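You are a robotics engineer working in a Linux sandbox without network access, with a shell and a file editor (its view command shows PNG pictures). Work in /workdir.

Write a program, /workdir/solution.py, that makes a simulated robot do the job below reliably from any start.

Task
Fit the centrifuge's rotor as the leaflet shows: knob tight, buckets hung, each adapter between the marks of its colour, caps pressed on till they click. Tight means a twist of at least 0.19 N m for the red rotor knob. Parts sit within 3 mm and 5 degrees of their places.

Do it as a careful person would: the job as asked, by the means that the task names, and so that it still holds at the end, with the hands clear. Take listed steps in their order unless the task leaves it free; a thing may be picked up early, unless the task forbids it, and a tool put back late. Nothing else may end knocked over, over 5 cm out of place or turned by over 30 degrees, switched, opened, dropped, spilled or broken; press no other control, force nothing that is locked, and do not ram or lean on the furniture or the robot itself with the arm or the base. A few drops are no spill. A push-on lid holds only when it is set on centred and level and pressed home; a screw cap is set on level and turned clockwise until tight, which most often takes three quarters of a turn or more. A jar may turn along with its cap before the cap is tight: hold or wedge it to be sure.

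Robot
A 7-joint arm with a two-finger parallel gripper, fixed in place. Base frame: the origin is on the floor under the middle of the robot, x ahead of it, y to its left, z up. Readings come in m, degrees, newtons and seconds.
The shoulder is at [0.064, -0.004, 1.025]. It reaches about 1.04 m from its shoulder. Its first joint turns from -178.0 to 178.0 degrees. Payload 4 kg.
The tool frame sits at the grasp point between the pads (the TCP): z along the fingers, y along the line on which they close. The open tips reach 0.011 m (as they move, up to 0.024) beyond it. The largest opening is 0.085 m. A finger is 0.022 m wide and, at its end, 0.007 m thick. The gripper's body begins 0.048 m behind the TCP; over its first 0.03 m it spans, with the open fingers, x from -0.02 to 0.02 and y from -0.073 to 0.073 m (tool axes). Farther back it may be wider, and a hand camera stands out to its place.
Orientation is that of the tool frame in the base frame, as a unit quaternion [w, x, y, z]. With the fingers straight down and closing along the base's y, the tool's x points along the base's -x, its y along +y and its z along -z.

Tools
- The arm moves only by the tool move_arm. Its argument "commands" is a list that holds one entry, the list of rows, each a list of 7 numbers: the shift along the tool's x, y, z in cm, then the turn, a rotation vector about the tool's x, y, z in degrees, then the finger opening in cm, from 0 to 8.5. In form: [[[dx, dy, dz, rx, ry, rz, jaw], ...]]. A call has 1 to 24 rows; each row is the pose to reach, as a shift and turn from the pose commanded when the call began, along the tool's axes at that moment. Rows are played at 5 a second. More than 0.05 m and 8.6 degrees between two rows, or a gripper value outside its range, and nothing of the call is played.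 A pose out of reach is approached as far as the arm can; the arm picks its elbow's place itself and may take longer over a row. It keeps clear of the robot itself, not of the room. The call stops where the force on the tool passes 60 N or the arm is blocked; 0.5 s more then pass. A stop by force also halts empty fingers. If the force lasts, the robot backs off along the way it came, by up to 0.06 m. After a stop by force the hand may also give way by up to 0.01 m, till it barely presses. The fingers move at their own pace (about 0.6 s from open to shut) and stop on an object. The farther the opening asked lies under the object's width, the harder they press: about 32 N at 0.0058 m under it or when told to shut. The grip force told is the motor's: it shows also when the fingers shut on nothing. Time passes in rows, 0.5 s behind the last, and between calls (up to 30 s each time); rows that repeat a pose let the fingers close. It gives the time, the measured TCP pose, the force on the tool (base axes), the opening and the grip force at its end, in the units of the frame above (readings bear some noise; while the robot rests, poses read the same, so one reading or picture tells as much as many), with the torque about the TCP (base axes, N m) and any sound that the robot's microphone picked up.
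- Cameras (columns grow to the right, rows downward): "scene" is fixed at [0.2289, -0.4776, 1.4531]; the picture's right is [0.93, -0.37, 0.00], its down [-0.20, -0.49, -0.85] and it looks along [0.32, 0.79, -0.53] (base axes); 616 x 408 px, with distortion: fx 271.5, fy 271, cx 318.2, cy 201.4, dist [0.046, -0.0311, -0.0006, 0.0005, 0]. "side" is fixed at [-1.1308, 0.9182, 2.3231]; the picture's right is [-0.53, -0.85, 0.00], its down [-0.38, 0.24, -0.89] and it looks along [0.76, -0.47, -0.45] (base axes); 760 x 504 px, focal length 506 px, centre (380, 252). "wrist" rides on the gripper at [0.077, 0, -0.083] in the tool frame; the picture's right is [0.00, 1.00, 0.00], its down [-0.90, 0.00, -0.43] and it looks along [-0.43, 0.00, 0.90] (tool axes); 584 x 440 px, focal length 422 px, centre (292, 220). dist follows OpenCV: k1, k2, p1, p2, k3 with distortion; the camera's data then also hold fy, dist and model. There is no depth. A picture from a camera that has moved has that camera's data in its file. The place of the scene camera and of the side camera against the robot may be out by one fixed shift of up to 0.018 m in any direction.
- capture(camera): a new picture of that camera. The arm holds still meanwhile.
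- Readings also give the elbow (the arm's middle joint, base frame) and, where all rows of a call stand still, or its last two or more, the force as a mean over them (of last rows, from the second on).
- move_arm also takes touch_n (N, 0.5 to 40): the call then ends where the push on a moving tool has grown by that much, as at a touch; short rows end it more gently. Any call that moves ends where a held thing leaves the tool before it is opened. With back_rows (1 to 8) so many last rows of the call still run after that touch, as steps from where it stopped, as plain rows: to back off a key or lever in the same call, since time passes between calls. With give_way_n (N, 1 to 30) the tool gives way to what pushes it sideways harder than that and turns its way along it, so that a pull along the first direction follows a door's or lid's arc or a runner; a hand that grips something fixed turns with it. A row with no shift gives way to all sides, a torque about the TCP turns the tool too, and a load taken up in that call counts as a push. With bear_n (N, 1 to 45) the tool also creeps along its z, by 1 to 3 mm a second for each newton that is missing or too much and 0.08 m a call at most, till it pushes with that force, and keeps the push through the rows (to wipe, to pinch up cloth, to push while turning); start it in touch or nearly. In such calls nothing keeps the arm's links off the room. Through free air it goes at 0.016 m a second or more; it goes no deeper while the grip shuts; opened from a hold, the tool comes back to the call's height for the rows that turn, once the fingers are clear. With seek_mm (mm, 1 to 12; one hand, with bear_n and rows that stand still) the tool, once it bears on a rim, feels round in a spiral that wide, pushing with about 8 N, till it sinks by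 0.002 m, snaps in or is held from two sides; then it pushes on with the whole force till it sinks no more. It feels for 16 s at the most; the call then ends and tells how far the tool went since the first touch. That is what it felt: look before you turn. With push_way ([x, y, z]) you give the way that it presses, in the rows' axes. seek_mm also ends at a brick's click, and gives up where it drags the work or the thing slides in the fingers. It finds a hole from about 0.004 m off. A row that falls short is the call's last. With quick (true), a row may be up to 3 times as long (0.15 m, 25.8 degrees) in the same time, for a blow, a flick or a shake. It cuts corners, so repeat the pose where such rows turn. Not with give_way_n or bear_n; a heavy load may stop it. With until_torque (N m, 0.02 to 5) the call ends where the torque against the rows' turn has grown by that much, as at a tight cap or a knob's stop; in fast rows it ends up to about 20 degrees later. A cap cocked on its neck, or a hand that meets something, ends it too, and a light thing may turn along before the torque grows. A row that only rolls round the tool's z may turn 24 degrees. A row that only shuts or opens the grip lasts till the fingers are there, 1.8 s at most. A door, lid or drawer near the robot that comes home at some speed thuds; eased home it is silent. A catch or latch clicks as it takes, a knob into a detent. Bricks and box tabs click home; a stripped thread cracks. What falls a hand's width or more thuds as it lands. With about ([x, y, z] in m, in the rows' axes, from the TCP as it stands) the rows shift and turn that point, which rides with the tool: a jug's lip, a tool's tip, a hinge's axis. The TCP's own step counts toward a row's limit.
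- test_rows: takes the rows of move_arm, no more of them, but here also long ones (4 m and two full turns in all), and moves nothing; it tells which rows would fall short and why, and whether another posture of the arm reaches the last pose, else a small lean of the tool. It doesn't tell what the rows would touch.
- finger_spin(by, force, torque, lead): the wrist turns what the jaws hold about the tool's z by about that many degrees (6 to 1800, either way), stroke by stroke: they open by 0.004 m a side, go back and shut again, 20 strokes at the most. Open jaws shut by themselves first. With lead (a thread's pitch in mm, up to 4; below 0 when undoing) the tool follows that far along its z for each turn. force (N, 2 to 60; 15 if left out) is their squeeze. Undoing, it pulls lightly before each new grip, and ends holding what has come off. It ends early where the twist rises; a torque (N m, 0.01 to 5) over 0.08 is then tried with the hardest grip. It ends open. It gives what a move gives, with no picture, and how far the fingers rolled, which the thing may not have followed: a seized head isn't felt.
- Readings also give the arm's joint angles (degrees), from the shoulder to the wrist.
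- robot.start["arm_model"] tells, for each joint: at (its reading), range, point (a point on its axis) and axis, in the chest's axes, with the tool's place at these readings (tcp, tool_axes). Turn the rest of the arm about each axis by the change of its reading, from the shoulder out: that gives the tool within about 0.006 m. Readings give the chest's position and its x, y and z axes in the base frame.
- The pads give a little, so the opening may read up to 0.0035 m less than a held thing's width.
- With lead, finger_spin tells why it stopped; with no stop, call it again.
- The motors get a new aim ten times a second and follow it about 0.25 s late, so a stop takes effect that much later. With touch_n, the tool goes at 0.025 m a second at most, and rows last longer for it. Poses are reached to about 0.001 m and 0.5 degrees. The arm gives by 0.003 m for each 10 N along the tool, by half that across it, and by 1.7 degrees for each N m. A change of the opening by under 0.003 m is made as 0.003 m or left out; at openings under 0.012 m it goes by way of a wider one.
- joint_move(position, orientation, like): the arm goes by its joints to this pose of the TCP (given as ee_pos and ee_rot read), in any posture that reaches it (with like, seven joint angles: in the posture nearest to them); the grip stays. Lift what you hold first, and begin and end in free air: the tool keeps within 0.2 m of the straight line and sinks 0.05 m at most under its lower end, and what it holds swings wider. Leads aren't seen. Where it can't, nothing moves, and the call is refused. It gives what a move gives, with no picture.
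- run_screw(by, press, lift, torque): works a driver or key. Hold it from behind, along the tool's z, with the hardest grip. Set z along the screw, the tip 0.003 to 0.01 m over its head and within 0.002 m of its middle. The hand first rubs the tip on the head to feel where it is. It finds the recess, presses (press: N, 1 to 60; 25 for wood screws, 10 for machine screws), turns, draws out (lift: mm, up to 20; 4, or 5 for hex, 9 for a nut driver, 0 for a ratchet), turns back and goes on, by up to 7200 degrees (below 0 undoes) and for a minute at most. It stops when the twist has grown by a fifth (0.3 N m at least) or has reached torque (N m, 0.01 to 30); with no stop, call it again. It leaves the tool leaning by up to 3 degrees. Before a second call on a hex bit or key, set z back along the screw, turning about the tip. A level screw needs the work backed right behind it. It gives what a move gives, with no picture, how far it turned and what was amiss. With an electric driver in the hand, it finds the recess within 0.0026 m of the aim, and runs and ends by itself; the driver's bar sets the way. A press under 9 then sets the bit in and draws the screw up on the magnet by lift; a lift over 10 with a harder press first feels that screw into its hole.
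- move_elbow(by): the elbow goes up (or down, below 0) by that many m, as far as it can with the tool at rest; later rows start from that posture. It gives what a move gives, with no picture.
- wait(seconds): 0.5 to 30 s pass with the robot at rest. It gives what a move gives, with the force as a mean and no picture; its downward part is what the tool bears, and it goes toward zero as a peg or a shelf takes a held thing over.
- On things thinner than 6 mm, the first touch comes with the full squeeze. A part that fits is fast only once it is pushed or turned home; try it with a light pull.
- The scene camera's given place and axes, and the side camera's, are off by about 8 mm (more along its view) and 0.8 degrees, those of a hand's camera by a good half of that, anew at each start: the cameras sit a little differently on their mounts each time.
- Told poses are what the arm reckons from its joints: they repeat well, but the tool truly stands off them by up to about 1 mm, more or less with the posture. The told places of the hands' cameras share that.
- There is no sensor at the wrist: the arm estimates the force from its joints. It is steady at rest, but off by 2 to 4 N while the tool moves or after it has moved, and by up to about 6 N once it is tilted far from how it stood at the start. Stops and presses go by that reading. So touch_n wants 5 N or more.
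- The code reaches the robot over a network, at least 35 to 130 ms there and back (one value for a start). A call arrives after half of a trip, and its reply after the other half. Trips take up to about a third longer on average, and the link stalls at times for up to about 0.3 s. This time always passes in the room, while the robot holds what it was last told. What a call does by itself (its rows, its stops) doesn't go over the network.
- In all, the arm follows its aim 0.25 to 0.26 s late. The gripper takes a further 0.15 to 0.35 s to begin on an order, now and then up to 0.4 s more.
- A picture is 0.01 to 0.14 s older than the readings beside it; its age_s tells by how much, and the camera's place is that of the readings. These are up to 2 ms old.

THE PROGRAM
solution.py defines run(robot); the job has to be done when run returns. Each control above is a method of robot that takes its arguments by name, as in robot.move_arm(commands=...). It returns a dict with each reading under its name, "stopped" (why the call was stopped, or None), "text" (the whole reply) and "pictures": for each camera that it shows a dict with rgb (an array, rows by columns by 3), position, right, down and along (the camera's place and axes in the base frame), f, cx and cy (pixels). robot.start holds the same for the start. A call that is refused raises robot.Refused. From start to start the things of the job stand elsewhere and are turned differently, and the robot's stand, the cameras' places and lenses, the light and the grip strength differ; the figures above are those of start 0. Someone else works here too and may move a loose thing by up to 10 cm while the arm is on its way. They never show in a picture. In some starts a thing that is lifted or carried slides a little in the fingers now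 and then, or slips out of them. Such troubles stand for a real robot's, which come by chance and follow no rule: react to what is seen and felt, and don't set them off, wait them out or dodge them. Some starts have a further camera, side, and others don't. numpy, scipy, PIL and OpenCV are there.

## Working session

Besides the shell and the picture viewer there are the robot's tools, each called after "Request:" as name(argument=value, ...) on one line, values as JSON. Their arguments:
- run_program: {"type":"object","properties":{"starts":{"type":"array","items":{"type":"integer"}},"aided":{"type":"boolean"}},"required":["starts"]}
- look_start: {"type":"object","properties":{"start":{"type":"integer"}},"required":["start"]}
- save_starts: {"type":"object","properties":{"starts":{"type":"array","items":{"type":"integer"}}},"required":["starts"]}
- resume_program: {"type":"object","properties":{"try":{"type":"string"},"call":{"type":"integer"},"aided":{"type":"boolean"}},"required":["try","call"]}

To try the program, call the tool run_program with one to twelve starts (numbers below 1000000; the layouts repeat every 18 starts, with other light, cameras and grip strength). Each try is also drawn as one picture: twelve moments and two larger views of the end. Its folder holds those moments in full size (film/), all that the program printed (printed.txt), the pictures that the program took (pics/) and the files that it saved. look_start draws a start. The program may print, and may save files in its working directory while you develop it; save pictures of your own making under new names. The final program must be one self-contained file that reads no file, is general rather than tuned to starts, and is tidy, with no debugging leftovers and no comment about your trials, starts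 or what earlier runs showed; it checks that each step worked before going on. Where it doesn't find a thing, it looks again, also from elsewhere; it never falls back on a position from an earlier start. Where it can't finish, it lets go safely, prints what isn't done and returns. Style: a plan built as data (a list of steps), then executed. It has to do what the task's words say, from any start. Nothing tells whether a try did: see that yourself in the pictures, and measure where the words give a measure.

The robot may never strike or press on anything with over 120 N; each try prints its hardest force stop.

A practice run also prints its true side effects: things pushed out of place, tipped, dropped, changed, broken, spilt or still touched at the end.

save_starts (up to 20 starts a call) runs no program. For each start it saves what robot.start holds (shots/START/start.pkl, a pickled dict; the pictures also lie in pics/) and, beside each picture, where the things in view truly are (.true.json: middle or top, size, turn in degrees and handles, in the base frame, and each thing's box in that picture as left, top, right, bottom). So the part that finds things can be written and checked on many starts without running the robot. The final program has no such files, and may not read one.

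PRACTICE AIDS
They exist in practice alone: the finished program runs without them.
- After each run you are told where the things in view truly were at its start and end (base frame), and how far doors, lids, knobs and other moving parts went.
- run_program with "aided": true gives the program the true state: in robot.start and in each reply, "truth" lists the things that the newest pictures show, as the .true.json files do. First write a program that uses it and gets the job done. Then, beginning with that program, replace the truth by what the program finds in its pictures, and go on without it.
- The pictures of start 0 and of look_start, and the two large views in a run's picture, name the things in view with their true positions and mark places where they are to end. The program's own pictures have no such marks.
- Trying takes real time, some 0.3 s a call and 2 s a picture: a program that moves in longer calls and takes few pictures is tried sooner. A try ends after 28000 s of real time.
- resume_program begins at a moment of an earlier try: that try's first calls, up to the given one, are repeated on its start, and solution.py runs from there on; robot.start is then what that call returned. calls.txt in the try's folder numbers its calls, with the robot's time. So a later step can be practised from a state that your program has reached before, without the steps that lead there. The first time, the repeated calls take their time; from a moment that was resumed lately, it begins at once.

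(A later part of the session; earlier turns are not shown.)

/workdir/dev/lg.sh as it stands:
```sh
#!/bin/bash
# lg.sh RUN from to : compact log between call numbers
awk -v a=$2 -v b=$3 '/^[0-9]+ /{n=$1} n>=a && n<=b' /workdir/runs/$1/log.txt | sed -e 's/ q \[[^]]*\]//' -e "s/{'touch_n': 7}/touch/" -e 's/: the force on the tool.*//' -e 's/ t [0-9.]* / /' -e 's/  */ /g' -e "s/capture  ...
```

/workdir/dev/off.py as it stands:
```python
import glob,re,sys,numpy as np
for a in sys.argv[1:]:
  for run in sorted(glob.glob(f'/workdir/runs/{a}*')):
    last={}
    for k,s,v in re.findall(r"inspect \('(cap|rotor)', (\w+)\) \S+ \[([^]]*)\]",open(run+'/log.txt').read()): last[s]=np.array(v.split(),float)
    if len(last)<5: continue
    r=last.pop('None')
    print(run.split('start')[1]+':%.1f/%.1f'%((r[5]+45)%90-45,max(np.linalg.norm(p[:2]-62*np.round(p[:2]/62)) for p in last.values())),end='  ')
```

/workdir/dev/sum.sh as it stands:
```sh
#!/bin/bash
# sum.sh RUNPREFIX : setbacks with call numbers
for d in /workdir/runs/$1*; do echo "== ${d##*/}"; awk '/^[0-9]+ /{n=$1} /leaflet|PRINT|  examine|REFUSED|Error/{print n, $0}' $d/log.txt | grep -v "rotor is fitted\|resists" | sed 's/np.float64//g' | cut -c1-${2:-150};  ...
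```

Request:
run_program(starts=[89,90,91,92,93,94,95,96,97,100,101,102])

```text
start 89: the program ran to its end; ended at 1038 s after 478 calls; force stops 0; side effects: none; picture: runs/028_start89/film.png
truly, at the start (base frame, m): rotor middle [0.293, 0.304, 0.755], turned -20.0 degrees; rotor bucket middle [0.574, 0.001, 0.778], turned -29.0 degrees; yellow tube adapter middle [0.438, 0.431, 0.783], turned 169.0 degrees; rotor bucket middle [0.645, -0.076, 0.778], turned -38.0 degrees; blue tube adapter middle [0.371, 0.459, 0.783], turned -36.0 degrees; rotor bucket middle [0.646, 0.067, 0.778], turned -46.0 degrees; yellow tube adapter middle [0.323, 0.508, 0.783], turned -44.0 degrees; rotor bucket middle [0.691, 0.009, 0.778], turned -35.0 degrees; blue tube adapter middle [0.231, 0.499, 0.783], turned -144.0 degrees; red rotor knob middle [0.153, 0.389, 0.75], turned 85.0 degrees; green bucket cap middle [0.741, 0.245, 0.753], turned -10.0 degrees; green bucket cap middle [0.777, 0.078, 0.753], turned -131.0 degrees; green bucket cap middle [0.741, -0.163, 0.753], turned -39.0 degrees; green bucket cap middle [0.793, -0.048, 0.753], turned 153.0 degrees
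truly, at the end (base frame, m): rotor middle [0.516, 0.209, 0.847], turned -44.0 degrees; rotor bucket middle [0.474, 0.165, 0.828], turned 46.0 degrees; yellow tube adapter middle [0.473, 0.251, 0.837], turned 109.0 degrees; rotor bucket middle [0.473, 0.252, 0.828], turned -44.0 degrees; blue tube adapter middle [0.474, 0.164, 0.837], turned -96.0 degrees; rotor bucket middle [0.56, 0.253, 0.828], turned -135.0 degrees; yellow tube adapter middle [0.562, 0.166, 0.837], turned -85.0 degrees; rotor bucket middle [0.562, 0.166, 0.828], turned -44.0 degrees; blue tube adapter middle [0.56, 0.253, 0.837], turned 36.0 degrees; red rotor knob middle [0.516, 0.209, 0.872], turned 31.0 degrees; green bucket cap middle [0.474, 0.165, 0.873], turned 151.0 degrees; green bucket cap middle [0.56, 0.253, 0.873], turned 109.0 degrees; green bucket cap middle [0.473, 0.252, 0.873], turned -19.0 degrees; green bucket cap middle [0.562, 0.166, 0.873], turned 172.0 degrees; swing-out centrifuge lid middle [0.645, 0.344, 1.038], turned to 115.0 degrees (shut 0.0, open 115.0)
truly, parts that move: swing-out centrifuge lid turns from 0 (shut) to 115 (open) degrees: 115 at the start, 115 to 115 on the way, 115 at the end
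The knob resists with about 0.33 N m.
The rotor is fitted.
calls 478 cpu 146

start 90: the program ran to its end; ended at 1035 s after 478 calls; force stops 0; side effects: none; picture: runs/028_start90/film.png
truly, at the start (base frame, m): rotor middle [0.313, 0.303, 0.755], turned 81.0 degrees; rotor bucket middle [0.55, -0.043, 0.778], turned -59.0 degrees; yellow tube adapter middle [0.486, 0.4, 0.783], turned 22.0 degrees; rotor bucket middle [0.584, -0.119, 0.778], turned -47.0 degrees; blue tube adapter middle [0.531, 0.463, 0.783], turned -49.0 degrees; rotor bucket middle [0.609, 0.023, 0.778], turned -42.0 degrees; yellow tube adapter middle [0.397, 0.509, 0.783], turned -61.0 degrees; rotor bucket middle [0.672, -0.065, 0.778], turned -42.0 degrees; blue tube adapter middle [0.331, 0.541, 0.783], turned -64.0 degrees; red rotor knob middle [0.212, 0.402, 0.75], turned -38.0 degrees; green bucket cap middle [0.736, 0.054, 0.753], turned -47.0 degrees; green bucket cap middle [0.832, 0.0, 0.753], turned 119.0 degrees; green bucket cap middle [0.684, -0.23, 0.753], turned 175.0 degrees; green bucket cap middle [0.72, -0.131, 0.753], turned -109.0 degrees; swing-out centrifuge lid middle [0.672, 0.279, 1.038], turned to 115.0 degrees (shut 0.0, open 115.0)
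truly, at the end (base frame, m): rotor middle [0.524, 0.164, 0.847], turned 128.0 degrees; rotor bucket middle [0.563, 0.114, 0.828], turned -52.0 degrees; rotor bucket middle [0.476, 0.126, 0.828], turned 38.0 degrees; rotor bucket middle [0.486, 0.212, 0.828], turned -52.0 degrees; rotor bucket middle [0.574, 0.201, 0.828], turned -142.0 degrees; red rotor knob middle [0.524, 0.164, 0.872], turned -80.0 degrees; green bucket cap middle [0.574, 0.201, 0.873], turned -167.0 degrees; green bucket cap middle [0.486, 0.212, 0.873], turned 120.0 degrees; green bucket cap middle [0.476, 0.126, 0.873], turned -146.0 degrees; green bucket cap middle [0.563, 0.114, 0.873], turned -90.0 degrees; swing-out centrifuge lid middle [0.672, 0.279, 1.038], turned to 115.0 degrees (shut 0.0, open 115.0)
truly, parts that move: swing-out centrifuge lid turns from 0 (shut) to 115 (open) degrees: 115 at the start, 115 to 115 on the way, 115 at the end
set the rotor on the spindle: things have moved around the rotor
The knob resists with about 0.52 N m.
The rotor is fitted.
calls 478 cpu 142

start 91: the program ran to its end; ended at 961 s after 456 calls; force stops 0; side effects: none; picture: runs/028_start91/film.png
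truly, at the start (base frame, m): rotor middle [0.232, 0.474, 0.755], turned -34.0 degrees; rotor bucket middle [0.507, 0.113, 0.778], turned 76.0 degrees; yellow tube adapter middle [0.392, 0.605, 0.783], turned -60.0 degrees; rotor bucket middle [0.567, 0.044, 0.778], turned -48.0 degrees; blue tube adapter middle [0.356, 0.551, 0.783], turned -107.0 degrees; rotor bucket middle [0.581, 0.186, 0.778], turned -53.0 degrees; yellow tube adapter middle [0.22, 0.682, 0.783], turned -73.0 degrees; rotor bucket middle [0.623, 0.105, 0.778], turned -54.0 degrees; blue tube adapter middle [0.145, 0.629, 0.783], turned -43.0 degrees; red rotor knob middle [0.081, 0.575, 0.75], turned -58.0 degrees; green bucket cap middle [0.695, 0.343, 0.753], turned 172.0 degrees; green bucket cap middle [0.69, 0.174, 0.753], turned -83.0 degrees; green bucket cap middle [0.661, -0.015, 0.753], turned -62.0 degrees; green bucket cap middle [0.749, 0.101, 0.753], turned -16.0 degrees
truly, at the end (base frame, m): rotor middle [0.443, 0.343, 0.847], turned -47.0 degrees; rotor bucket middle [0.397, 0.302, 0.828], turned -136.0 degrees; rotor bucket middle [0.486, 0.297, 0.828], turned -48.0 degrees; rotor bucket middle [0.489, 0.386, 0.828], turned -138.0 degrees; rotor bucket middle [0.403, 0.389, 0.828], turned -46.0 degrees; red rotor knob middle [0.444, 0.343, 0.872], turned -116.0 degrees; green bucket cap middle [0.397, 0.302, 0.873], turned -129.0 degrees; green bucket cap middle [0.486, 0.297, 0.873], turned -79.0 degrees; green bucket cap middle [0.403, 0.389, 0.873], turned -42.0 degrees; green bucket cap middle [0.489, 0.386, 0.873], turned -137.0 degrees; swing-out centrifuge lid middle [0.581, 0.47, 1.038], turned to 115.0 degrees (shut 0.0, open 115.0)
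truly, parts that move: swing-out centrifuge lid turns from 0 (shut) to 115 (open) degrees: 115 at the start, 115 to 115 on the way, 115 at the end
The knob resists with about 0.97 N m.
The rotor is fitted.
calls 456 cpu 136

start 92: the program ran to its end; ended at 1021 s after 471 calls; force stops 0; side effects: none; picture: runs/028_start92/film.png
truly, at the start (base frame, m): rotor middle [0.28, 0.507, 0.755], turned 33.0 degrees; rotor bucket middle [0.544, 0.125, 0.778], turned -11.0 degrees; yellow tube adapter middle [0.421, 0.536, 0.783], turned -26.0 degrees; rotor bucket middle [0.589, 0.038, 0.778], turned -50.0 degrees; blue tube adapter middle [0.387, 0.599, 0.783], turned -39.0 degrees; rotor bucket middle [0.608, 0.2, 0.778], turned -39.0 degrees; yellow tube adapter middle [0.317, 0.648, 0.783], turned -43.0 degrees; rotor bucket middle [0.659, 0.097, 0.778], turned -152.0 degrees; blue tube adapter middle [0.215, 0.655, 0.783], turned -74.0 degrees; red rotor knob middle [0.113, 0.552, 0.75], turned -142.0 degrees; green bucket cap middle [0.721, 0.258, 0.753], turned -145.0 degrees; green bucket cap middle [0.731, 0.163, 0.753], turned -73.0 degrees; green bucket cap middle [0.68, -0.053, 0.753], turned -27.0 degrees; green bucket cap middle [0.767, 0.053, 0.753], turned -24.0 degrees
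truly, at the end (base frame, m): rotor middle [0.505, 0.349, 0.847], turned -49.0 degrees; rotor bucket middle [0.553, 0.389, 0.828], turned -139.0 degrees; rotor bucket middle [0.457, 0.31, 0.828], turned 41.0 degrees; rotor bucket middle [0.465, 0.398, 0.828], turned 131.0 degrees; rotor bucket middle [0.546, 0.304, 0.828], turned -49.0 degrees; red rotor knob middle [0.505, 0.349, 0.872], turned 179.0 degrees; green bucket cap middle [0.546, 0.304, 0.873], turned -125.0 degrees; green bucket cap middle [0.553, 0.389, 0.873], turned 146.0 degrees; green bucket cap middle [0.457, 0.31, 0.873], turned 0.0 degrees; green bucket cap middle [0.465, 0.398, 0.873], turned 17.0 degrees; swing-out centrifuge lid middle [0.646, 0.472, 1.038], turned to 115.0 degrees (shut 0.0, open 115.0)
truly, parts that move: swing-out centrifuge lid turns from 0 (shut) to 115 (open) degrees: 115 at the start, 115 to 115 on the way, 115 at the end
The knob resists with about 0.52 N m.
set cap 4 on: things have moved around the cap
The rotor is fitted.
calls 471 cpu 148

start 93: the program ran to its end; ended at 952 s after 460 calls; force stops 0; side effects: none; picture: runs/028_start93/film.png
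truly, at the start (base frame, m): rotor middle [0.3, 0.433, 0.755], turned 142.0 degrees; rotor bucket middle [0.565, 0.058, 0.778], turned 87.0 degrees; yellow tube adapter middle [0.435, 0.492, 0.783], turned -59.0 degrees; rotor bucket middle [0.614, -0.022, 0.778], turned -58.0 degrees; blue tube adapter middle [0.394, 0.544, 0.783], turned 134.0 degrees; rotor bucket middle [0.643, 0.119, 0.778], turned 123.0 degrees; yellow tube adapter middle [0.345, 0.651, 0.783], turned -58.0 degrees; rotor bucket middle [0.689, 0.06, 0.778], turned -43.0 degrees; blue tube adapter middle [0.234, 0.561, 0.783], turned -54.0 degrees; red rotor knob middle [0.129, 0.486, 0.75], turned 94.0 degrees; green bucket cap middle [0.71, 0.175, 0.753], turned 8.0 degrees; green bucket cap middle [0.817, 0.117, 0.753], turned -53.0 degrees; green bucket cap middle [0.655, -0.114, 0.753], turned -58.0 degrees; green bucket cap middle [0.778, -0.03, 0.753], turned -76.0 degrees
truly, at the end (base frame, m): rotor middle [0.505, 0.284, 0.847], turned 130.0 degrees; rotor bucket middle [0.457, 0.246, 0.828], turned -141.0 degrees; yellow tube adapter middle [0.466, 0.332, 0.837], turned -119.0 degrees; rotor bucket middle [0.553, 0.324, 0.828], turned -140.0 degrees; blue tube adapter middle [0.553, 0.325, 0.837], turned -67.0 degrees; rotor bucket middle [0.466, 0.332, 0.828], turned 130.0 degrees; yellow tube adapter middle [0.545, 0.237, 0.837], turned -98.0 degrees; rotor bucket middle [0.546, 0.237, 0.828], turned -48.0 degrees; blue tube adapter middle [0.457, 0.246, 0.837], turned -99.0 degrees; red rotor knob middle [0.506, 0.284, 0.872], turned 55.0 degrees; green bucket cap middle [0.466, 0.332, 0.873], turned 68.0 degrees; green bucket cap middle [0.546, 0.237, 0.873], turned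 -54.0 degrees; green bucket cap middle [0.457, 0.246, 0.873], turned -19.0 degrees; green bucket cap middle [0.553, 0.324, 0.873], turned 163.0 degrees; swing-out centrifuge lid middle [0.648, 0.406, 1.038], turned to 115.0 degrees (shut 0.0, open 115.0)
truly, parts that move: swing-out centrifuge lid turns from 0 (shut) to 115 (open) degrees: 115 at the start, 115 to 115 on the way, 115 at the end
The knob resists with about 0.37 N m.
The rotor is fitted.
calls 460 cpu 152

start 94: the program ran to its end; ended at 959 s after 474 calls; force stops 0; side effects: none; picture: runs/028_start94/film.png
truly, at the start (base frame, m): rotor middle [0.168, 0.458, 0.755], turned -38.0 degrees; rotor bucket middle [0.455, 0.141, 0.778], turned 98.0 degrees; yellow tube adapter middle [0.33, 0.594, 0.783], turned -71.0 degrees; rotor bucket middle [0.552, 0.069, 0.778], turned 49.0 degrees; blue tube adapter middle [0.231, 0.586, 0.783], turned -43.0 degrees; rotor bucket middle [0.538, 0.194, 0.778], turned -59.0 degrees; yellow tube adapter middle [0.178, 0.632, 0.783], turned -5.0 degrees; rotor bucket middle [0.602, 0.13, 0.778], turned -46.0 degrees; blue tube adapter middle [0.083, 0.606, 0.783], turned -160.0 degrees; red rotor knob middle [0.039, 0.519, 0.75], turned -66.0 degrees; green bucket cap middle [0.612, 0.283, 0.753], turned -37.0 degrees; green bucket cap middle [0.692, 0.195, 0.753], turned -51.0 degrees; green bucket cap middle [0.589, -0.022, 0.753], turned -43.0 degrees; green bucket cap middle [0.724, 0.105, 0.753], turned -34.0 degrees
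truly, at the end (base frame, m): rotor middle [0.392, 0.343, 0.847], turned -40.0 degrees; rotor bucket middle [0.352, 0.296, 0.828], turned -130.0 degrees; yellow tube adapter middle [0.346, 0.383, 0.837], turned -111.0 degrees; rotor bucket middle [0.432, 0.391, 0.828], turned -131.0 degrees; blue tube adapter middle [0.353, 0.296, 0.837], turned -83.0 degrees; rotor bucket middle [0.44, 0.303, 0.828], turned -40.0 degrees; yellow tube adapter middle [0.44, 0.303, 0.837], turned -44.0 degrees; rotor bucket middle [0.346, 0.384, 0.828], turned -40.0 degrees; blue tube adapter middle [0.432, 0.391, 0.837], turned -1.0 degrees; red rotor knob middle [0.391, 0.343, 0.872], turned -116.0 degrees; green bucket cap middle [0.346, 0.384, 0.873], turned 63.0 degrees; green bucket cap middle [0.44, 0.303, 0.873], turned -32.0 degrees; green bucket cap middle [0.352, 0.296, 0.873], turned -2.0 degrees; green bucket cap middle [0.432, 0.391, 0.873], turned -154.0 degrees; swing-out centrifuge lid middle [0.513, 0.486, 1.038], turned to 115.0 degrees (shut 0.0, open 115.0)
truly, parts that move: swing-out centrifuge lid turns from 0 (shut) to 115 (open) degrees: 115 at the start, 115 to 115 on the way, 115 at the end
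The knob resists with about 0.50 N m.
The rotor is fitted.
calls 474 cpu 140

start 95: the program ran to its end; ended at 1124 s after 524 calls; force stops 0; side effects: none; picture: runs/028_start95/film.png
truly, at the start (base frame, m): rotor middle [0.229, 0.437, 0.755], turned 35.0 degrees; rotor bucket middle [0.472, 0.044, 0.778], turned -57.0 degrees; rotor bucket middle [0.536, -0.026, 0.778], turned -50.0 degrees; blue tube adapter middle [0.373, 0.643, 0.783], turned 55.0 degrees; rotor bucket middle [0.548, 0.141, 0.778], turned -61.0 degrees; yellow tube adapter middle [0.275, 0.679, 0.783], turned -46.0 degrees; rotor bucket middle [0.605, 0.061, 0.778], turned -18.0 degrees; blue tube adapter middle [0.161, 0.614, 0.783], turned -76.0 degrees; red rotor knob middle [0.095, 0.535, 0.75], turned -74.0 degrees; green bucket cap middle [0.685, 0.252, 0.753], turned 34.0 degrees; green bucket cap middle [0.69, 0.124, 0.753], turned -40.0 degrees; green bucket cap middle [0.622, -0.059, 0.753], turned -42.0 degrees; green bucket cap middle [0.766, 0.035, 0.753], turned -46.0 degrees; swing-out centrifuge lid middle [0.587, 0.429, 1.038], turned to 115.0 degrees (shut 0.0, open 115.0)
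truly, at the end (base frame, m): rotor middle [0.444, 0.308, 0.847], turned -50.0 degrees; rotor bucket middle [0.396, 0.269, 0.828], turned 40.0 degrees; rotor bucket middle [0.404, 0.355, 0.828], turned -48.0 degrees; rotor bucket middle [0.484, 0.262, 0.828], turned -49.0 degrees; rotor bucket middle [0.492, 0.348, 0.828], turned -138.0 degrees; red rotor knob middle [0.444, 0.308, 0.872], turned -133.0 degrees; green bucket cap middle [0.484, 0.262, 0.873], turned 34.0 degrees; green bucket cap middle [0.492, 0.348, 0.873], turned -160.0 degrees; green bucket cap middle [0.396, 0.269, 0.873], turned -2.0 degrees; green bucket cap middle [0.404, 0.355, 0.873], turned -6.0 degrees; swing-out centrifuge lid middle [0.587, 0.429, 1.038], turned to 115.0 degrees (shut 0.0, open 115.0)
truly, parts that move: swing-out centrifuge lid turns from 0 (shut) to 115 (open) degrees: 115 at the start, 10.7 to 115 on the way, 115 at the end
The knob resists with about 0.47 N m.
hang bucket 2: things have moved around the bucket
The rotor is fitted.
calls 524 cpu 150

start 96: the program ran to its end; ended at 972 s after 471 calls; force stops 0; side effects: none; picture: runs/028_start96/film.png
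truly, at the start (base frame, m): rotor middle [0.287, 0.456, 0.755], turned -24.0 degrees; rotor bucket middle [0.555, 0.107, 0.778], turned -35.0 degrees; yellow tube adapter middle [0.402, 0.54, 0.783], turned -46.0 degrees; rotor bucket middle [0.608, 0.054, 0.778], turned -45.0 degrees; blue tube adapter middle [0.356, 0.573, 0.783], turned -39.0 degrees; rotor bucket middle [0.613, 0.225, 0.778], turned -170.0 degrees; yellow tube adapter middle [0.231, 0.68, 0.783], turned 107.0 degrees; rotor bucket middle [0.671, 0.121, 0.778], turned -55.0 degrees; blue tube adapter middle [0.199, 0.607, 0.783], turned -116.0 degrees; red rotor knob middle [0.132, 0.506, 0.75], turned -52.0 degrees; green bucket cap middle [0.758, 0.327, 0.753], turned -73.0 degrees; green bucket cap middle [0.808, 0.182, 0.753], turned -73.0 degrees; green bucket cap middle [0.734, -0.008, 0.753], turned 136.0 degrees; green bucket cap middle [0.775, 0.081, 0.753], turned 66.0 degrees; swing-out centrifuge lid middle [0.626, 0.484, 1.038], turned to 115.0 degrees (shut 0.0, open 115.0)
truly, at the end (base frame, m): rotor middle [0.499, 0.347, 0.847], turned -43.0 degrees; rotor bucket middle [0.458, 0.302, 0.828], turned 47.0 degrees; rotor bucket middle [0.542, 0.391, 0.828], turned -134.0 degrees; rotor bucket middle [0.545, 0.305, 0.828], turned -45.0 degrees; rotor bucket middle [0.455, 0.39, 0.828], turned -42.0 degrees; red rotor knob middle [0.498, 0.347, 0.872], turned -86.0 degrees; green bucket cap middle [0.458, 0.302, 0.873], turned 106.0 degrees; green bucket cap middle [0.455, 0.39, 0.873], turned -13.0 degrees; green bucket cap middle [0.545, 0.305, 0.873], turned 161.0 degrees; green bucket cap middle [0.542, 0.391, 0.873], turned -54.0 degrees; swing-out centrifuge lid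 middle [0.626, 0.484, 1.038], turned to 115.0 degrees (shut 0.0, open 115.0)
truly, parts that move: swing-out centrifuge lid turns from 0 (shut) to 115 (open) degrees: 115 at the start, 115 to 115 on the way, 115 at the end
The knob resists with about 0.48 N m.
The rotor is fitted.
calls 471 cpu 134

start 97: the program ran to its end; ended at 1939 s after 778 calls; force stops 0; side effects: spin cap2 on the floor; picture: runs/028_start97/film.png
truly, at the start (base frame, m): rotor middle [0.232, 0.425, 0.755], turned -64.0 degrees; rotor bucket middle [0.473, 0.008, 0.778], turned -50.0 degrees; rotor bucket middle [0.53, -0.035, 0.778], turned -50.0 degrees; blue tube adapter middle [0.339, 0.571, 0.783], turned -72.0 degrees; rotor bucket middle [0.535, 0.075, 0.778], turned -69.0 degrees; yellow tube adapter middle [0.28, 0.63, 0.783], turned -138.0 degrees; rotor bucket middle [0.622, 0.04, 0.778], turned -64.0 degrees; blue tube adapter middle [0.15, 0.595, 0.783], turned -69.0 degrees; red rotor knob middle [0.06, 0.508, 0.75], turned -52.0 degrees; green bucket cap middle [0.685, 0.24, 0.753], turned -66.0 degrees; green bucket cap middle [0.586, 0.186, 0.753], turned -62.0 degrees; green bucket cap middle [0.592, -0.094, 0.753], turned 154.0 degrees; green bucket cap middle [0.716, -0.054, 0.753], turned -39.0 degrees; swing-out centrifuge lid middle [0.583, 0.392, 1.038], turned to 115.0 degrees (shut 0.0, open 115.0)
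truly, at the end (base frame, m): rotor middle [0.438, 0.272, 0.847], turned -50.0 degrees; rotor bucket middle [0.486, 0.31, 0.828], turned -141.0 degrees; rotor bucket middle [0.389, 0.233, 0.828], turned -140.0 degrees; rotor bucket middle [0.478, 0.223, 0.828], turned -50.0 degrees; rotor bucket middle [0.398, 0.319, 0.828], turned -49.0 degrees; blue tube adapter middle [0.389, 0.234, 0.837], turned -109.0 degrees; red rotor knob middle [0.438, 0.272, 0.872], turned -112.0 degrees; green bucket cap middle [0.478, 0.223, 0.874], turned -26.0 degrees; green bucket cap middle [0.399, 0.319, 0.874], turned 2.0 degrees; green bucket cap middle [0.487, 0.31, 0.874], turned -159.0 degrees; swing-out centrifuge lid middle [0.583, 0.392, 1.038], turned to 115.0 degrees (shut 0.0, open 115.0)
truly, parts that move: swing-out centrifuge lid turns from 0 (shut) to 115 (open) degrees: 115 at the start, 115 to 115 on the way, 115 at the end
The knob resists with about 0.35 N m.
hang bucket 3: the part slipped out of the fingers
set cap 3 on: the part slipped out of the fingers
set cap 3 on: the part slipped out of the fingers
set cap 4 on: the part was not found
set cap 4 on: the part was not found
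set cap 4 on: the part was not found
set cap 4 on: the part was not found
set cap 4 on: the part was not found
set cap 4 on: the part was not found
set cap 4 on: the part was not found
set cap 4 on: the part was not found
set cap 4 on: the part was not found
set cap 4 on: the part was not found
set cap 4 on: the part was not found
set cap 4 on: the part was not found
set cap 4 on: the part was not found
set cap 4 on: the part was not found
Not done: set cap 4 on; press cap 1 till it clicks; press cap 2 till it clicks; press cap 3 till it clicks; press cap 4 till it clicks; check that every part sits in its place
calls 778 cpu 390

start 100: the program ran to its end; ended at 997 s after 467 calls; force stops 0; side effects: none; picture: runs/028_start100/film.png
truly, at the start (base frame, m): rotor middle [0.29, 0.34, 0.755], turned -48.0 degrees; rotor bucket middle [0.556, 0.021, 0.778], turned -49.0 degrees; yellow tube adapter middle [0.431, 0.477, 0.783], turned -56.0 degrees; rotor bucket middle [0.593, -0.046, 0.778], turned -64.0 degrees; blue tube adapter middle [0.372, 0.509, 0.783], turned -27.0 degrees; rotor bucket middle [0.602, 0.103, 0.778], turned -44.0 degrees; yellow tube adapter middle [0.449, 0.554, 0.783], turned -61.0 degrees; rotor bucket middle [0.656, 0.052, 0.778], turned -59.0 degrees; blue tube adapter middle [0.235, 0.486, 0.783], turned -36.0 degrees; red rotor knob middle [0.138, 0.486, 0.75], turned -44.0 degrees; green bucket cap middle [0.759, 0.269, 0.753], turned 37.0 degrees; green bucket cap middle [0.773, 0.111, 0.753], turned -70.0 degrees; green bucket cap middle [0.679, -0.086, 0.753], turned -65.0 degrees; green bucket cap middle [0.822, 0.024, 0.753], turned -65.0 degrees; swing-out centrifuge lid middle [0.636,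 0.367, 1.038], turned to 115.0 degrees (shut 0.0, open 115.0)
truly, at the end (base frame, m): rotor middle [0.496, 0.242, 0.847], turned -47.0 degrees; rotor bucket middle [0.542, 0.284, 0.828], turned -139.0 degrees; rotor bucket middle [0.452, 0.2, 0.828], turned 43.0 degrees; rotor bucket middle [0.539, 0.197, 0.828], turned -49.0 degrees; rotor bucket middle [0.455, 0.289, 0.828], turned -47.0 degrees; red rotor knob middle [0.496, 0.241, 0.872], turned -82.0 degrees; green bucket cap middle [0.452, 0.2, 0.873], turned -143.0 degrees; green bucket cap middle [0.542, 0.284, 0.873], turned 170.0 degrees; green bucket cap middle [0.455, 0.289, 0.873], turned -45.0 degrees; green bucket cap middle [0.539, 0.197, 0.873], turned -45.0 degrees; swing-out centrifuge lid middle [0.636, 0.367, 1.038], turned to 115.0 degrees (shut 0.0, open 115.0)
truly, parts that move: swing-out centrifuge lid turns from 0 (shut) to 115 (open) degrees: 115 at the start, 115 to 115 on the way, 115 at the end
The knob resists with about 0.65 N m.
The rotor is fitted.
calls 467 cpu 129

start 101: the program ran to its end; ended at 1075 s after 521 calls; force stops 0; side effects: none; picture: runs/028_start101/film.png
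truly, at the start (base frame, m): rotor middle [0.203, 0.458, 0.755], turned -35.0 degrees; rotor bucket middle [0.477, 0.175, 0.778], turned -57.0 degrees; rotor bucket middle [0.562, 0.138, 0.778], turned -47.0 degrees; blue tube adapter middle [0.265, 0.577, 0.783], turned -3.0 degrees; rotor bucket middle [0.531, 0.249, 0.778], turned -20.0 degrees; yellow tube adapter middle [0.171, 0.678, 0.783], turned -39.0 degrees; rotor bucket middle [0.633, 0.225, 0.778], turned -43.0 degrees; blue tube adapter middle [0.119, 0.639, 0.783], turned -15.0 degrees; red rotor knob middle [0.06, 0.515, 0.75], turned 82.0 degrees; green bucket cap middle [0.701, 0.412, 0.753], turned -33.0 degrees; green bucket cap middle [0.747, 0.316, 0.753], turned -113.0 degrees; green bucket cap middle [0.663, 0.017, 0.753], turned -48.0 degrees; green bucket cap middle [0.714, 0.183, 0.753], turned -24.0 degrees; swing-out centrifuge lid middle [0.556, 0.533, 1.038], turned to 115.0 degrees (shut 0.0, open 115.0)
truly, at the end (base frame, m): rotor middle [0.438, 0.388, 0.847], turned -39.0 degrees; rotor bucket middle [0.398, 0.339, 0.828], turned 51.0 degrees; rotor bucket middle [0.39, 0.428, 0.828], turned -38.0 degrees; rotor bucket middle [0.476, 0.436, 0.828], turned -128.0 degrees; rotor bucket middle [0.487, 0.349, 0.828], turned -39.0 degrees; red rotor knob middle [0.437, 0.387, 0.872], turned 32.0 degrees; green bucket cap middle [0.398, 0.339, 0.873], turned -72.0 degrees; green bucket cap middle [0.487, 0.349, 0.873], turned -114.0 degrees; green bucket cap middle [0.39, 0.428, 0.873], turned 32.0 degrees; green bucket cap middle [0.476, 0.436, 0.873], turned -144.0 degrees; swing-out centrifuge lid middle [0.556, 0.533, 1.038], turned to 115.0 degrees (shut 0.0, open 115.0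)
truly, parts that move: swing-out centrifuge lid turns from 0 (shut) to 115 (open) degrees: 115 at the start, 10.9 to 115 on the way, 115 at the end
The knob resists with about 0.39 N m.
hang bucket 1: things have moved around the bucket
The rotor is fitted.
calls 521 cpu 151

start 102: the program ran to its end; ended at 1047 s after 509 calls; force stops 0; side effects: none; picture: runs/028_start102/film.png
truly, at the start (base frame, m): rotor middle [0.287, 0.429, 0.755], turned -30.0 degrees; rotor bucket middle [0.567, 0.101, 0.778], turned -26.0 degrees; yellow tube adapter middle [0.421, 0.589, 0.783], turned -17.0 degrees; rotor bucket middle [0.673, 0.052, 0.778], turned -28.0 degrees; blue tube adapter middle [0.359, 0.557, 0.783], turned -149.0 degrees; rotor bucket middle [0.644, 0.183, 0.778], turned -33.0 degrees; yellow tube adapter middle [0.368, 0.641, 0.783], turned -29.0 degrees; rotor bucket middle [0.726, 0.127, 0.778], turned -10.0 degrees; blue tube adapter middle [0.259, 0.617, 0.783], turned 57.0 degrees; red rotor knob middle [0.113, 0.505, 0.75], turned -21.0 degrees; green bucket cap middle [0.771, 0.37, 0.753], turned -23.0 degrees; green bucket cap middle [0.712, 0.235, 0.753], turned -42.0 degrees; green bucket cap middle [0.73, -0.042, 0.753], turned -60.0 degrees; green bucket cap middle [0.804, 0.189, 0.753], turned -33.0 degrees
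truly, at the end (base frame, m): rotor middle [0.526, 0.331, 0.847], turned -40.0 degrees; rotor bucket middle [0.486, 0.284, 0.828], turned 50.0 degrees; yellow tube adapter middle [0.574, 0.291, 0.837], turned -57.0 degrees; rotor bucket middle [0.574, 0.291, 0.828], turned -40.0 degrees; blue tube adapter middle [0.566, 0.379, 0.837], turned 52.0 degrees; rotor bucket middle [0.48, 0.371, 0.828], turned 140.0 degrees; yellow tube adapter middle [0.479, 0.37, 0.837], turned -49.0 degrees; rotor bucket middle [0.566, 0.379, 0.828], turned -130.0 degrees; blue tube adapter middle [0.485, 0.284, 0.837], turned 17.0 degrees; red rotor knob middle [0.525, 0.331, 0.872], turned -70.0 degrees; green bucket cap middle [0.486, 0.284, 0.873], turned 177.0 degrees; green bucket cap middle [0.566, 0.379, 0.873], turned -121.0 degrees; green bucket cap middle [0.48, 0.371, 0.873], turned -40.0 degrees; green bucket cap middle [0.574, 0.291, 0.873], turned -13.0 degrees; swing-out centrifuge lid middle [0.647, 0.474, 1.038], turned to 115.0 degrees (shut 0.0, open 115.0)
truly, parts that move: swing-out centrifuge lid turns from 0 (shut) to 115 (open) degrees: 115 at the start, 115 to 115 on the way, 115 at the end
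set the knob on the stud: things have moved around the knob
The knob resists with about 0.42 N m.
The rotor is fitted.
calls 509 cpu 141
```

```bash
cd /workdir; dev/sum.sh 028_start97 | head -30; python dev/off.py 028; echo; grep -c "   pins" runs/028*/log.txt | tr '\n' ' '; echo; n=$(awk '/^[0-9]+ /{n=$1} /STEP set cap 3/{print n; exit}' runs/028_start97/log.txt); dev/lg.sh 028_start97 $n $((n+62)) | cut -c1-170
```

```text
== 028_start97
20    leaflet 11.66317
162 PRINT hang bucket 3: the part slipped out of the fingers
171    examine bucket [((0.77), 88), ((0.47), -9), ((0.16), -115), ((0.15), -119)]
171    examined 0.77 0
402 PRINT set cap 3 on: the part slipped out of the fingers
409    examine cap [((1.0), 7), ((0.87), 114), ((0.18), -69), ((0.16), -64)]
409    examined 0.87 180
422 PRINT set cap 3 on: the part slipped out of the fingers
505 PRINT set cap 4 on: the part was not found
525 PRINT set cap 4 on: the part was not found
547 PRINT set cap 4 on: the part was not found
567 PRINT set cap 4 on: the part was not found
589 PRINT set cap 4 on: the part was not found
609 PRINT set cap 4 on: the part was not found
631 PRINT set cap 4 on: the part was not found
651 PRINT set cap 4 on: the part was not found
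673 PRINT set cap 4 on: the part was not found
693 PRINT set cap 4 on: the part was not found
715 PRINT set cap 4 on: the part was not found
735 PRINT set cap 4 on: the part was not found
757 PRINT set cap 4 on: the part was not found
777 PRINT set cap 4 on: the part was not found
778 PRINT Not done: set cap 4 on; press cap 1 till it clicks; press cap 2 till it clicks; press cap 3 till it clicks; press cap 4 till it clicks; chec
100:0.6/2.3  101:0.0/1.4  102:0.1/1.6  89:-0.3/1.8  90:-0.1/1.3  91:-0.2/1.9  92:-0.1/2.3  93:-0.3/2.3  94:0.1/2.3  95:0.0/2.0  96:-0.3/2.0  
runs/028_start100/log.txt:0 runs/028_start101/log.txt:0 runs/028_start102/log.txt:0 runs/028_start89/log.txt:0 runs/028_start90/log.txt:0 runs/028_start91/log.txt:0 runs/028_start92/log.txt:0 runs/028_start93/log.txt:0 runs/028_start94/log.txt:0 runs/028_start95/log.txt:0 runs/028_start96/log.txt:0 runs/028_start97/log.txt:0 
389 cap
 inspect ('rotor', None) 1.0 [ -0.1 -0.1 92.7 -0. -0. -90. ]
 inspect ('knob', None) 0.91 [ 0.2 0. 122.9 -0. -0. 1.3]
 inspect ('bucket', 2) 0.63 [ -0.5 61.8 50.4 -0. -0. -90. ]
 inspect ('bucket', 3) 0.52 [-62.3 1.3 51.2 0. 0. 179.9]
 inspect ('blue adapter', 3) 0.97 [-61.9 1.7 54.2 0. -0. -79.5]
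 inspect ('yellow adapter', 2) 0.98 [ -0.1 61.4 54.7 0. -0. -59.5]
 inspect ('cap', 1) 0.93 [ 61.7 -1.3 121.5 0. -0. -159.5]
 inspect ('cap', 0) 0.95 [ -0.2 -63. 121.8 0. -0. 0.5]
STEP set cap 3 on
 grasp cap [-115. -379. 13.] merit 12.0 lean 0 twist 0 open 0.067 away [ 0. -0. 0.17]
 grasp cap [ 60. -160. 13.] None
390 joint_move [0.5914, -0.095, 0.9362] F [0.6, 0.0, -2.2] M 0.07 w 0.0851 
391 move_arm [0.5913, -0.0947, 0.9362] F [0.6, 0.0, -2.2] M 0.08 w 0.0672 
392 cap
 loose cap(-114,-379) cap(60,-160) missing {}
393 move_arm [0.5918, -0.0948, 0.8038] F [-0.3, 0.1, 0.9] M -0.05 w 0.0672 
394 cap
 loose cap(-114,-379) cap(60,-160) missing {}
395 move_arm touch [0.5921, -0.0946, 0.7642] F [-0.6, 0.6, -1.5] M 0.11 w 0.0672 
396 cap
 loose cap(-114,-379) cap(60,-160) missing {}
397 move_arm [0.5921, -0.0947, 0.7643] F [-0.6, 0.7, -1.5] M 0.11 w 0.0508 
398 move_arm [0.5915, -0.0944, 0.7761] F [-1.1, 0.3, -1.9] M -0.02 w 0.0508 
399 move_arm [0.6804, -0.0213, 0.7762] F [-0.7, 0.2, -1.9] M 0.01 w 0.0508 
400 move_arm [0.6795, -0.0224, 0.9363] F [-0.5, 0.5, -2.7] M 0.09 w 0.0508 
401 cap
 share 0.95
 held cap in cf [ -1.3 -379.7 172.1 -0.2 -0.5 -39.6] in hand [-0.2 -0.1 11. ] [-0.4 -0. ]
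402 joint_move [0.6569, 0.0423, 0.9673] F [2.2, 2.1, 0.1] M 0.22 w 0.008 thud the held thing left the tool; the commanded pose is now the 
PRINT set cap 3 on: the part slipped out of the fingers
403 joint_move [0.604, 0.0183, 1.1326] F [1.2, 2.7, -1.3] M 0.02 w 0.0 
404 move_arm [0.604, 0.0182, 1.1316] F [0.4, 2.1, -1.1] M 0.03 w 0.0851 
405 cap
 loose cap(60,-160) cap(34,-334) missing {}
406 joint_move [0.7046, 0.1233, 0.9249] F [-0.6, 0.3, -2.3] M 0.09 w 0.0851 
407 cap
408 joint_move [0.7145, -0.0488, 0.9254] F [0.7, -0.2, -0.2] M 0.1 w 0.0851 
409 cap
 examine cap [(np.float64(1.0), 7), (np.float64(0.87), 114), (np.float64(0.18), -69), (np.float64(0.16), -64)]
 examined 0.87 180
STEP set cap 3 on
 grasp cap [ 60. -161. 13.] None
 grasp cap [ 60. -161. 13.] None
 grasp cap [ 34. -334. 13.] None
 grasp cap [ 34. -334. 13.] merit 7.8 lean 30 twist 53 open 0.067 away [ 0. -0. 0.17]
410 joint_move [0.6822, 0.0305, 0.9395] F [0.3, 1.0, -1.3] M 0.12 w 0.0851 
411 move_arm [0.6822, 0.0304, 0.9391] F [0.7, 0.7, -1.4] M 0.22 w 0.0672 
412 cap
 loose cap(59,-160) cap(34,-333 t180) missing {}
413 move_arm [0.6818, 0.0312, 0.8076] F [1.9, 1.8, 0.7] M 0.29 w 0.0672 
414 cap
 loose cap(59,-160) cap(34,-333 t180) missing {}
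415 move_arm touch [0.6819, 0.0312, 0.7669] F [0.3, 0.8, 0.5] M -0.08 w 0.0672 
416 cap
 loose cap(34,-332 t180) cap(59,-160) missing {}
417 move_arm [0.6818, 0.0312, 0.7669] F [1.1, 0.2, 0.7] M 0.02 w 0.05 
418 move_arm [0.681, 0.032, 0.7732] F [2.2, -0.4, -0.6] M 0.11 w 0.05 
419 move_arm [0.6811, 0.032, 0.7725] F [2.1, -0.5, -0.7] M 0.09 w 0.05 
420 move_arm [0.6816, 0.0306, 0.9384] F [-0.2, 0.8, -3.0] M -0.07 w 0.05 
421 cap
 share 0.79
 held cap in cf [ 34.6 -334. 198. 57.9 160.7 -4.8] in hand [ 1.6 -0. 14.9] [28.8 0.2]
422 joint_move [0.6685, 0.034, 0.9285] F [1.1, 2.2, -0.8] M 0.19 w 0.0115 thud the held thing left the tool; the commanded pose is now the 
PRINT set cap 3 on: the part slipped out of the fingers
423 joint_move [0.6037, 0.0187, 1.1325] F [0.7, 0.1, -1.5] M 0.12 w 0.0 
424 move_arm [0.6037, 0.0185, 1.1325] F [0.8, 0.2, -1.6] M 0.13 w 0.0851 thud, thud 
425 cap
 loose cap(60,-160) missing {'cap': 1}
426 joint_move [0.2217, 0.4815, 1.1322] F [0.2, 1.1, -0.7] M 0.18 w 0.0851 
427 cap
 loose cap(60,-160) missing {'cap': 1}
428 joint_move [0.6559, 0.1122, 1.1326] F [-0.3, 2.1, -0.9] M -0.02 w 0.0851 
429 cap
 loose cap(60,-161) missing {'cap': 1}
430 joint_move [0.3264, 0.5425, 1.1323] F [0.9, 0.5, -2.0] M 0.02 w 0.0851 
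431 cap
 loose cap(60,-161) missing {'cap': 1}
432 joint_move [0.4557, -0.0387, 1.1322] F [-0.5, 2.6, -2.8] M -0.1 w 0.0851 
433 cap
 loose cap(60,-160) missing {'cap': 1}
434 joint_move [0.1689, 0.335, 1.1321] F [-0.4, 0.7, -2.9] M -0.11 w 0.0851 
435 cap
 loose cap(60,-160) missing {'cap': 1}
436 joint_move [0.6529, -0.1358, 1.132] F [-0.6, 1.7, -3.4] M -0.05 w 0.0851 
437 cap
 loose cap(60,-160) missing {'cap': 1}
438 joint_move [0.0946, 0.5983, 1.1326] F [1.8, 0.4, -1.8] M 0.0 w 0.0851 
439 cap
 loose cap(60,-160) missing {'cap': 1}
440 joint_move [0.1768, 0.5513, 1.1314] F [-0.5, 0.4, -1.3] M 0.0 w 0.0851 
441 joint_move [0.6872, 0.18, 1.1183] F [-0.6, 2.8, -0.6] M -0.22 w 0.0851 
442 joint_move [0.7517, 0.1046, 1.1167] F [-0.6, 1.4, -2.2] M 0.05 w 0.0851 
443 cap
 loose cap(60,-160) missing {'cap': 1}
444 joint_move [0.2815, 0.1418, 1.1323] F [0.9, 2.2, -3.2] M -0.22 w 0.0851 
445 cap
 loose cap(60,-160) missing {'cap': 1}
STEP set cap 3 on
 grasp cap [ 60. -161. 13.] None
 grasp cap [ 60. -161. 13.] None
446 joint_move [0.592, 0.1772, 0.9604] F [0.2, 1.8, 0.3] M 0.06 w 0.0851 
447 move_arm [0.5918, 0.1772, 0.9606] F [0.1, 1.7, 0.4] M 0.06 w 0.0 
448 cap
 loose cap(59,-160) missing {'cap': 1}
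449 move_arm [0.5924, 0.177, 0.8281] F [2.4, 0.6, -0.3] M 0.3 w 0.0 
450 cap
 loose cap(59,-160) missing {'cap': 1}
451 move_arm touch [0.5915, 0.1772, 0.7883] F [2.4, 1.8, -0.4] M 0.15 w 0.0 
```

View /workdir/runs/028_start97/film.png

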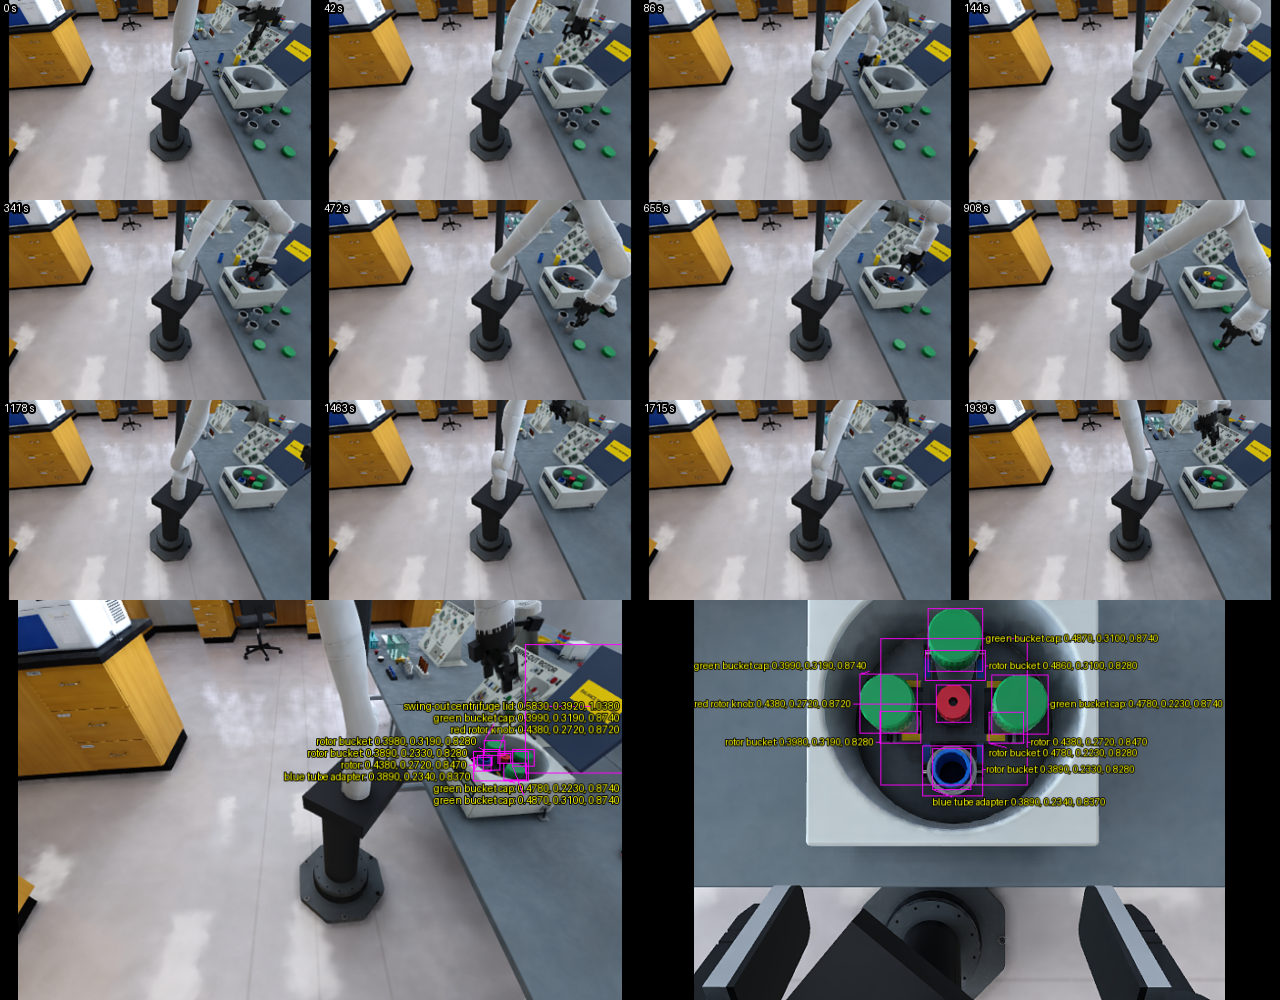

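```bash
cd /workdir && grep -h "   twist" runs/02[78]*/log.txt | cut -c1-170; n=$(awk '/^[0-9]+ /{n=$1} /STEP tighten/{print n; exit}' runs/028_start91/log.txt); dev/lg.sh 028_start91 $((n+1)) $((n+18)) | cut -c1-200; grep -l crack runs/*/log.txt; sed -n '/^42[1-4] /p' runs/028_start97/log.txt | cut -c1-140
```

```text
   twist 0.14 [0.55, 0.43, 0.44, 0.5, 0.72] 0.08 0.48
   twist 0.02 [0.51, 0.44, 0.55, 0.59] 0.08 0.49999999999999994
   twist -0.01 [0.39, 0.37, 0.3, 0.3, 0.21, 0.21, 0.18, 0.07, 0.09, 0.28, 0.4, 0.51, 0.6] 0.02 0.4983333333333333
   twist 0.0 [0.75, 0.55, 0.58] 0.03 0.6116666666666666
   twist -0.3 [0.09, 0.38, 0.48] -0.14 0.5366666666666666
   twist -0.05 [0.65, 0.51, 0.35, 0.38, 0.4, 0.35, 0.33, 0.21, 0.0, 0.15, 0.02, -0.02, 0.06, 0.19, 0.48, 0.45] -0.09 0.6166666666666667
   twist 0.12 [0.36, 0.34, 0.34, 0.34, 0.42, 0.56, 0.65, 0.73] 0.24 0.4666666666666666
   twist 0.15 [0.27, 0.54, 0.42, 0.29, 0.49, 0.48, 0.61, 0.62, 0.39, 0.38, 0.3, 0.04, 0.25, 0.29, 0.36, 0.27] 0.12 0.45499999999999996
   twist -0.08 [0.37, 0.31, 0.34, 0.41, 0.4, 0.37, 0.28, 0.24, 0.26, 0.12, 0.08, 0.17, 0.35, 0.46, 0.59] 0.04 0.5066666666666666
   twist -0.1 [0.5, 0.33, 0.29, 0.33, 0.33, 0.25, 0.18, 0.24, 0.2, 0.14, 0.02, 0.19, 0.39, 0.42, 0.52] -0.03 0.5449999999999999
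   twist -0.01 [0.26, 0.33, 0.59] -0.04 0.4183333333333334
   twist 0.11 [0.43, 0.86, 0.75] 0.0 0.625
   twist -0.08 [0.56, 0.4, 0.47, 0.47, 0.44, 0.33, 0.3, 0.19, 0.15, 0.05, 0.16, 0.33, 0.46, 0.59] -0.14 0.65
   twist -0.03 [0.18, 0.28, 0.55] -0.08 0.39166666666666666
   twist 0.06 [0.37, 0.43, 0.35, 0.37, 0.33, 0.36, 0.48, 0.47, 0.41, 0.41, 0.35, 0.27, 0.27, 0.29, 0.26, 0.25] 0.01 0.425
   twist -0.2 [0.03, 0.19, 0.36] -0.07 0.32833333333333337
   twist -0.08 [0.31, 0.22, 0.31, 0.44, 0.53] -0.11 0.5216666666666667
   twist -0.06 [0.82, 1.02, 0.95] -0.01 0.9650000000000001
   twist 0.06 [0.3, 0.63, 0.68] -0.03 0.5216666666666666
   twist -0.09 [0.22, 0.36, 0.53] 0.08 0.37499999999999994
   twist 0.2 [0.5, 0.56, 0.65, 0.53, 0.53, 0.55, 0.5, 0.51, 0.4, 0.31, 0.29, 0.17, 0.24, 0.08, 0.13, 0.46] -0.02 0.49666666666666676
   twist 0.11 [0.39, 0.41, 0.42, 0.48, 0.52, 0.75] 0.11 0.4733333333333334
   twist 0.13 [0.43, 0.42, 0.65, 0.77] 0.15 0.4766666666666667
   twist -0.11 [0.21, 0.37, 0.25, 0.45] 0.12 0.3516666666666667
77 joint_move [0.4441, 0.3427, 0.9367] F [1.9, 0.0, -1.2] M 0.2 w 0.0852 
78 move_arm [0.444, 0.3427, 0.9368] F [1.9, -0.2, -1.4] M 0.18 w 0.0484 
79 move_arm touch [0.4444, 0.3432, 0.8967] F [0.5, -1.0, 1.0] M 0.23 w 0.0484 
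80 finger_spin {'by': 360, 'force': 20, 'torque': 0.3, 'lead': 1.25} [0.4438, 0.3425, 0.8961] F [0.9, -0.7, 0.3] M 0.05 w 0.0472 
81 finger_spin {'by': 360, 'force': 20, 'torque': 0.3, 'lead': 1.25} [0.4436, 0.3425, 0.895] F [-0.4, -1.7, -0.5] M 0.06 w 0.0472 
82 finger_spin {'by': 360, 'force': 20, 'torque': 0.3, 'lead': 1.25} [0.4432, 0.3425, 0.894] F [0.8, 0.4, -1.3] M 0.13 w 0.0472 
83 finger_spin {'by': 360, 'force': 20, 'torque': 0.3, 'lead': 1.25} [0.4442, 0.3431, 0.8932] F [-0.2, -0.8, 0.2] M 0.11 w 0.0472 
84 finger_spin {'by': 360, 'force': 20, 'torque': 0.3, 'lead': 1.25} [0.4433, 0.3424, 0.8922] F [0.5, 1.0, 0.8] M 0.13 w 0.0468 
85 finger_spin {'by': 360, 'force': 20, 'torque': 0.3, 'lead': 1.25} [0.4435, 0.3435, 0.8916] F [2.0, 0.4, 0.2] M -0.06 w 0.046 the twist at the wrist rose to the torque 
86 move_arm [0.4435, 0.3435, 0.8917] F [2.2, 0.9, 0.3] M -0.05 w 0.0312 
87 move_arm [0.4435, 0.3436, 0.8916] F [2.3, -0.3, 0.9] M 0.82 w 0.0312 
88 move_arm [0.4434, 0.344, 0.8916] F [1.3, 0.8, -0.6] M 1.02 w 0.0316 
89 move_arm [0.4436, 0.3435, 0.8916] F [1.3, -0.1, -0.3] M 0.95 w 0.0316 
90 move_arm [0.4435, 0.3435, 0.8916] F [0.5, 0.1, 0.2] M -0.01 w 0.0484 
 twist -0.06 [0.82, 1.02, 0.95] -0.01 0.9650000000000001
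91 move_arm [0.443, 0.3427, 0.9414] F [0.9, -0.8, -1.4] M -0.01 w 0.0484 
92 joint_move [0.4496, 0.287, 0.9728] F [0.0, 1.2, -1.3] M 0.21 w 0.0484 
93 move_arm [0.45, 0.2871, 0.9717] F [0.4, 0.5, -1.1] M 0.13 w 0.0852 
94 cap
421 capture ['take', 'g', 'look_at_held']
422 joint_move  t 964.0 [0.6685, 0.034, 0.9285] F [1.1, 2.2, -0.8] M 0.19 w 0.0115 q [-18, 55, 0, 60, -45, 84, 45] thud the held thing left 
423 joint_move  t 966.5 [0.6037, 0.0187, 1.1325] F [0.7, 0.1, -1.5] M 0.12 w 0.0 q [-8, 18, 1, 74, -20, 71, 52]  
424 move_arm  t 968.2 [0.6037, 0.0185, 1.1325] F [0.8, 0.2, -1.6] M 0.13 w 0.0851 q [-8, 18, 1, 74, -20, 71, 52] thud, thud 
```

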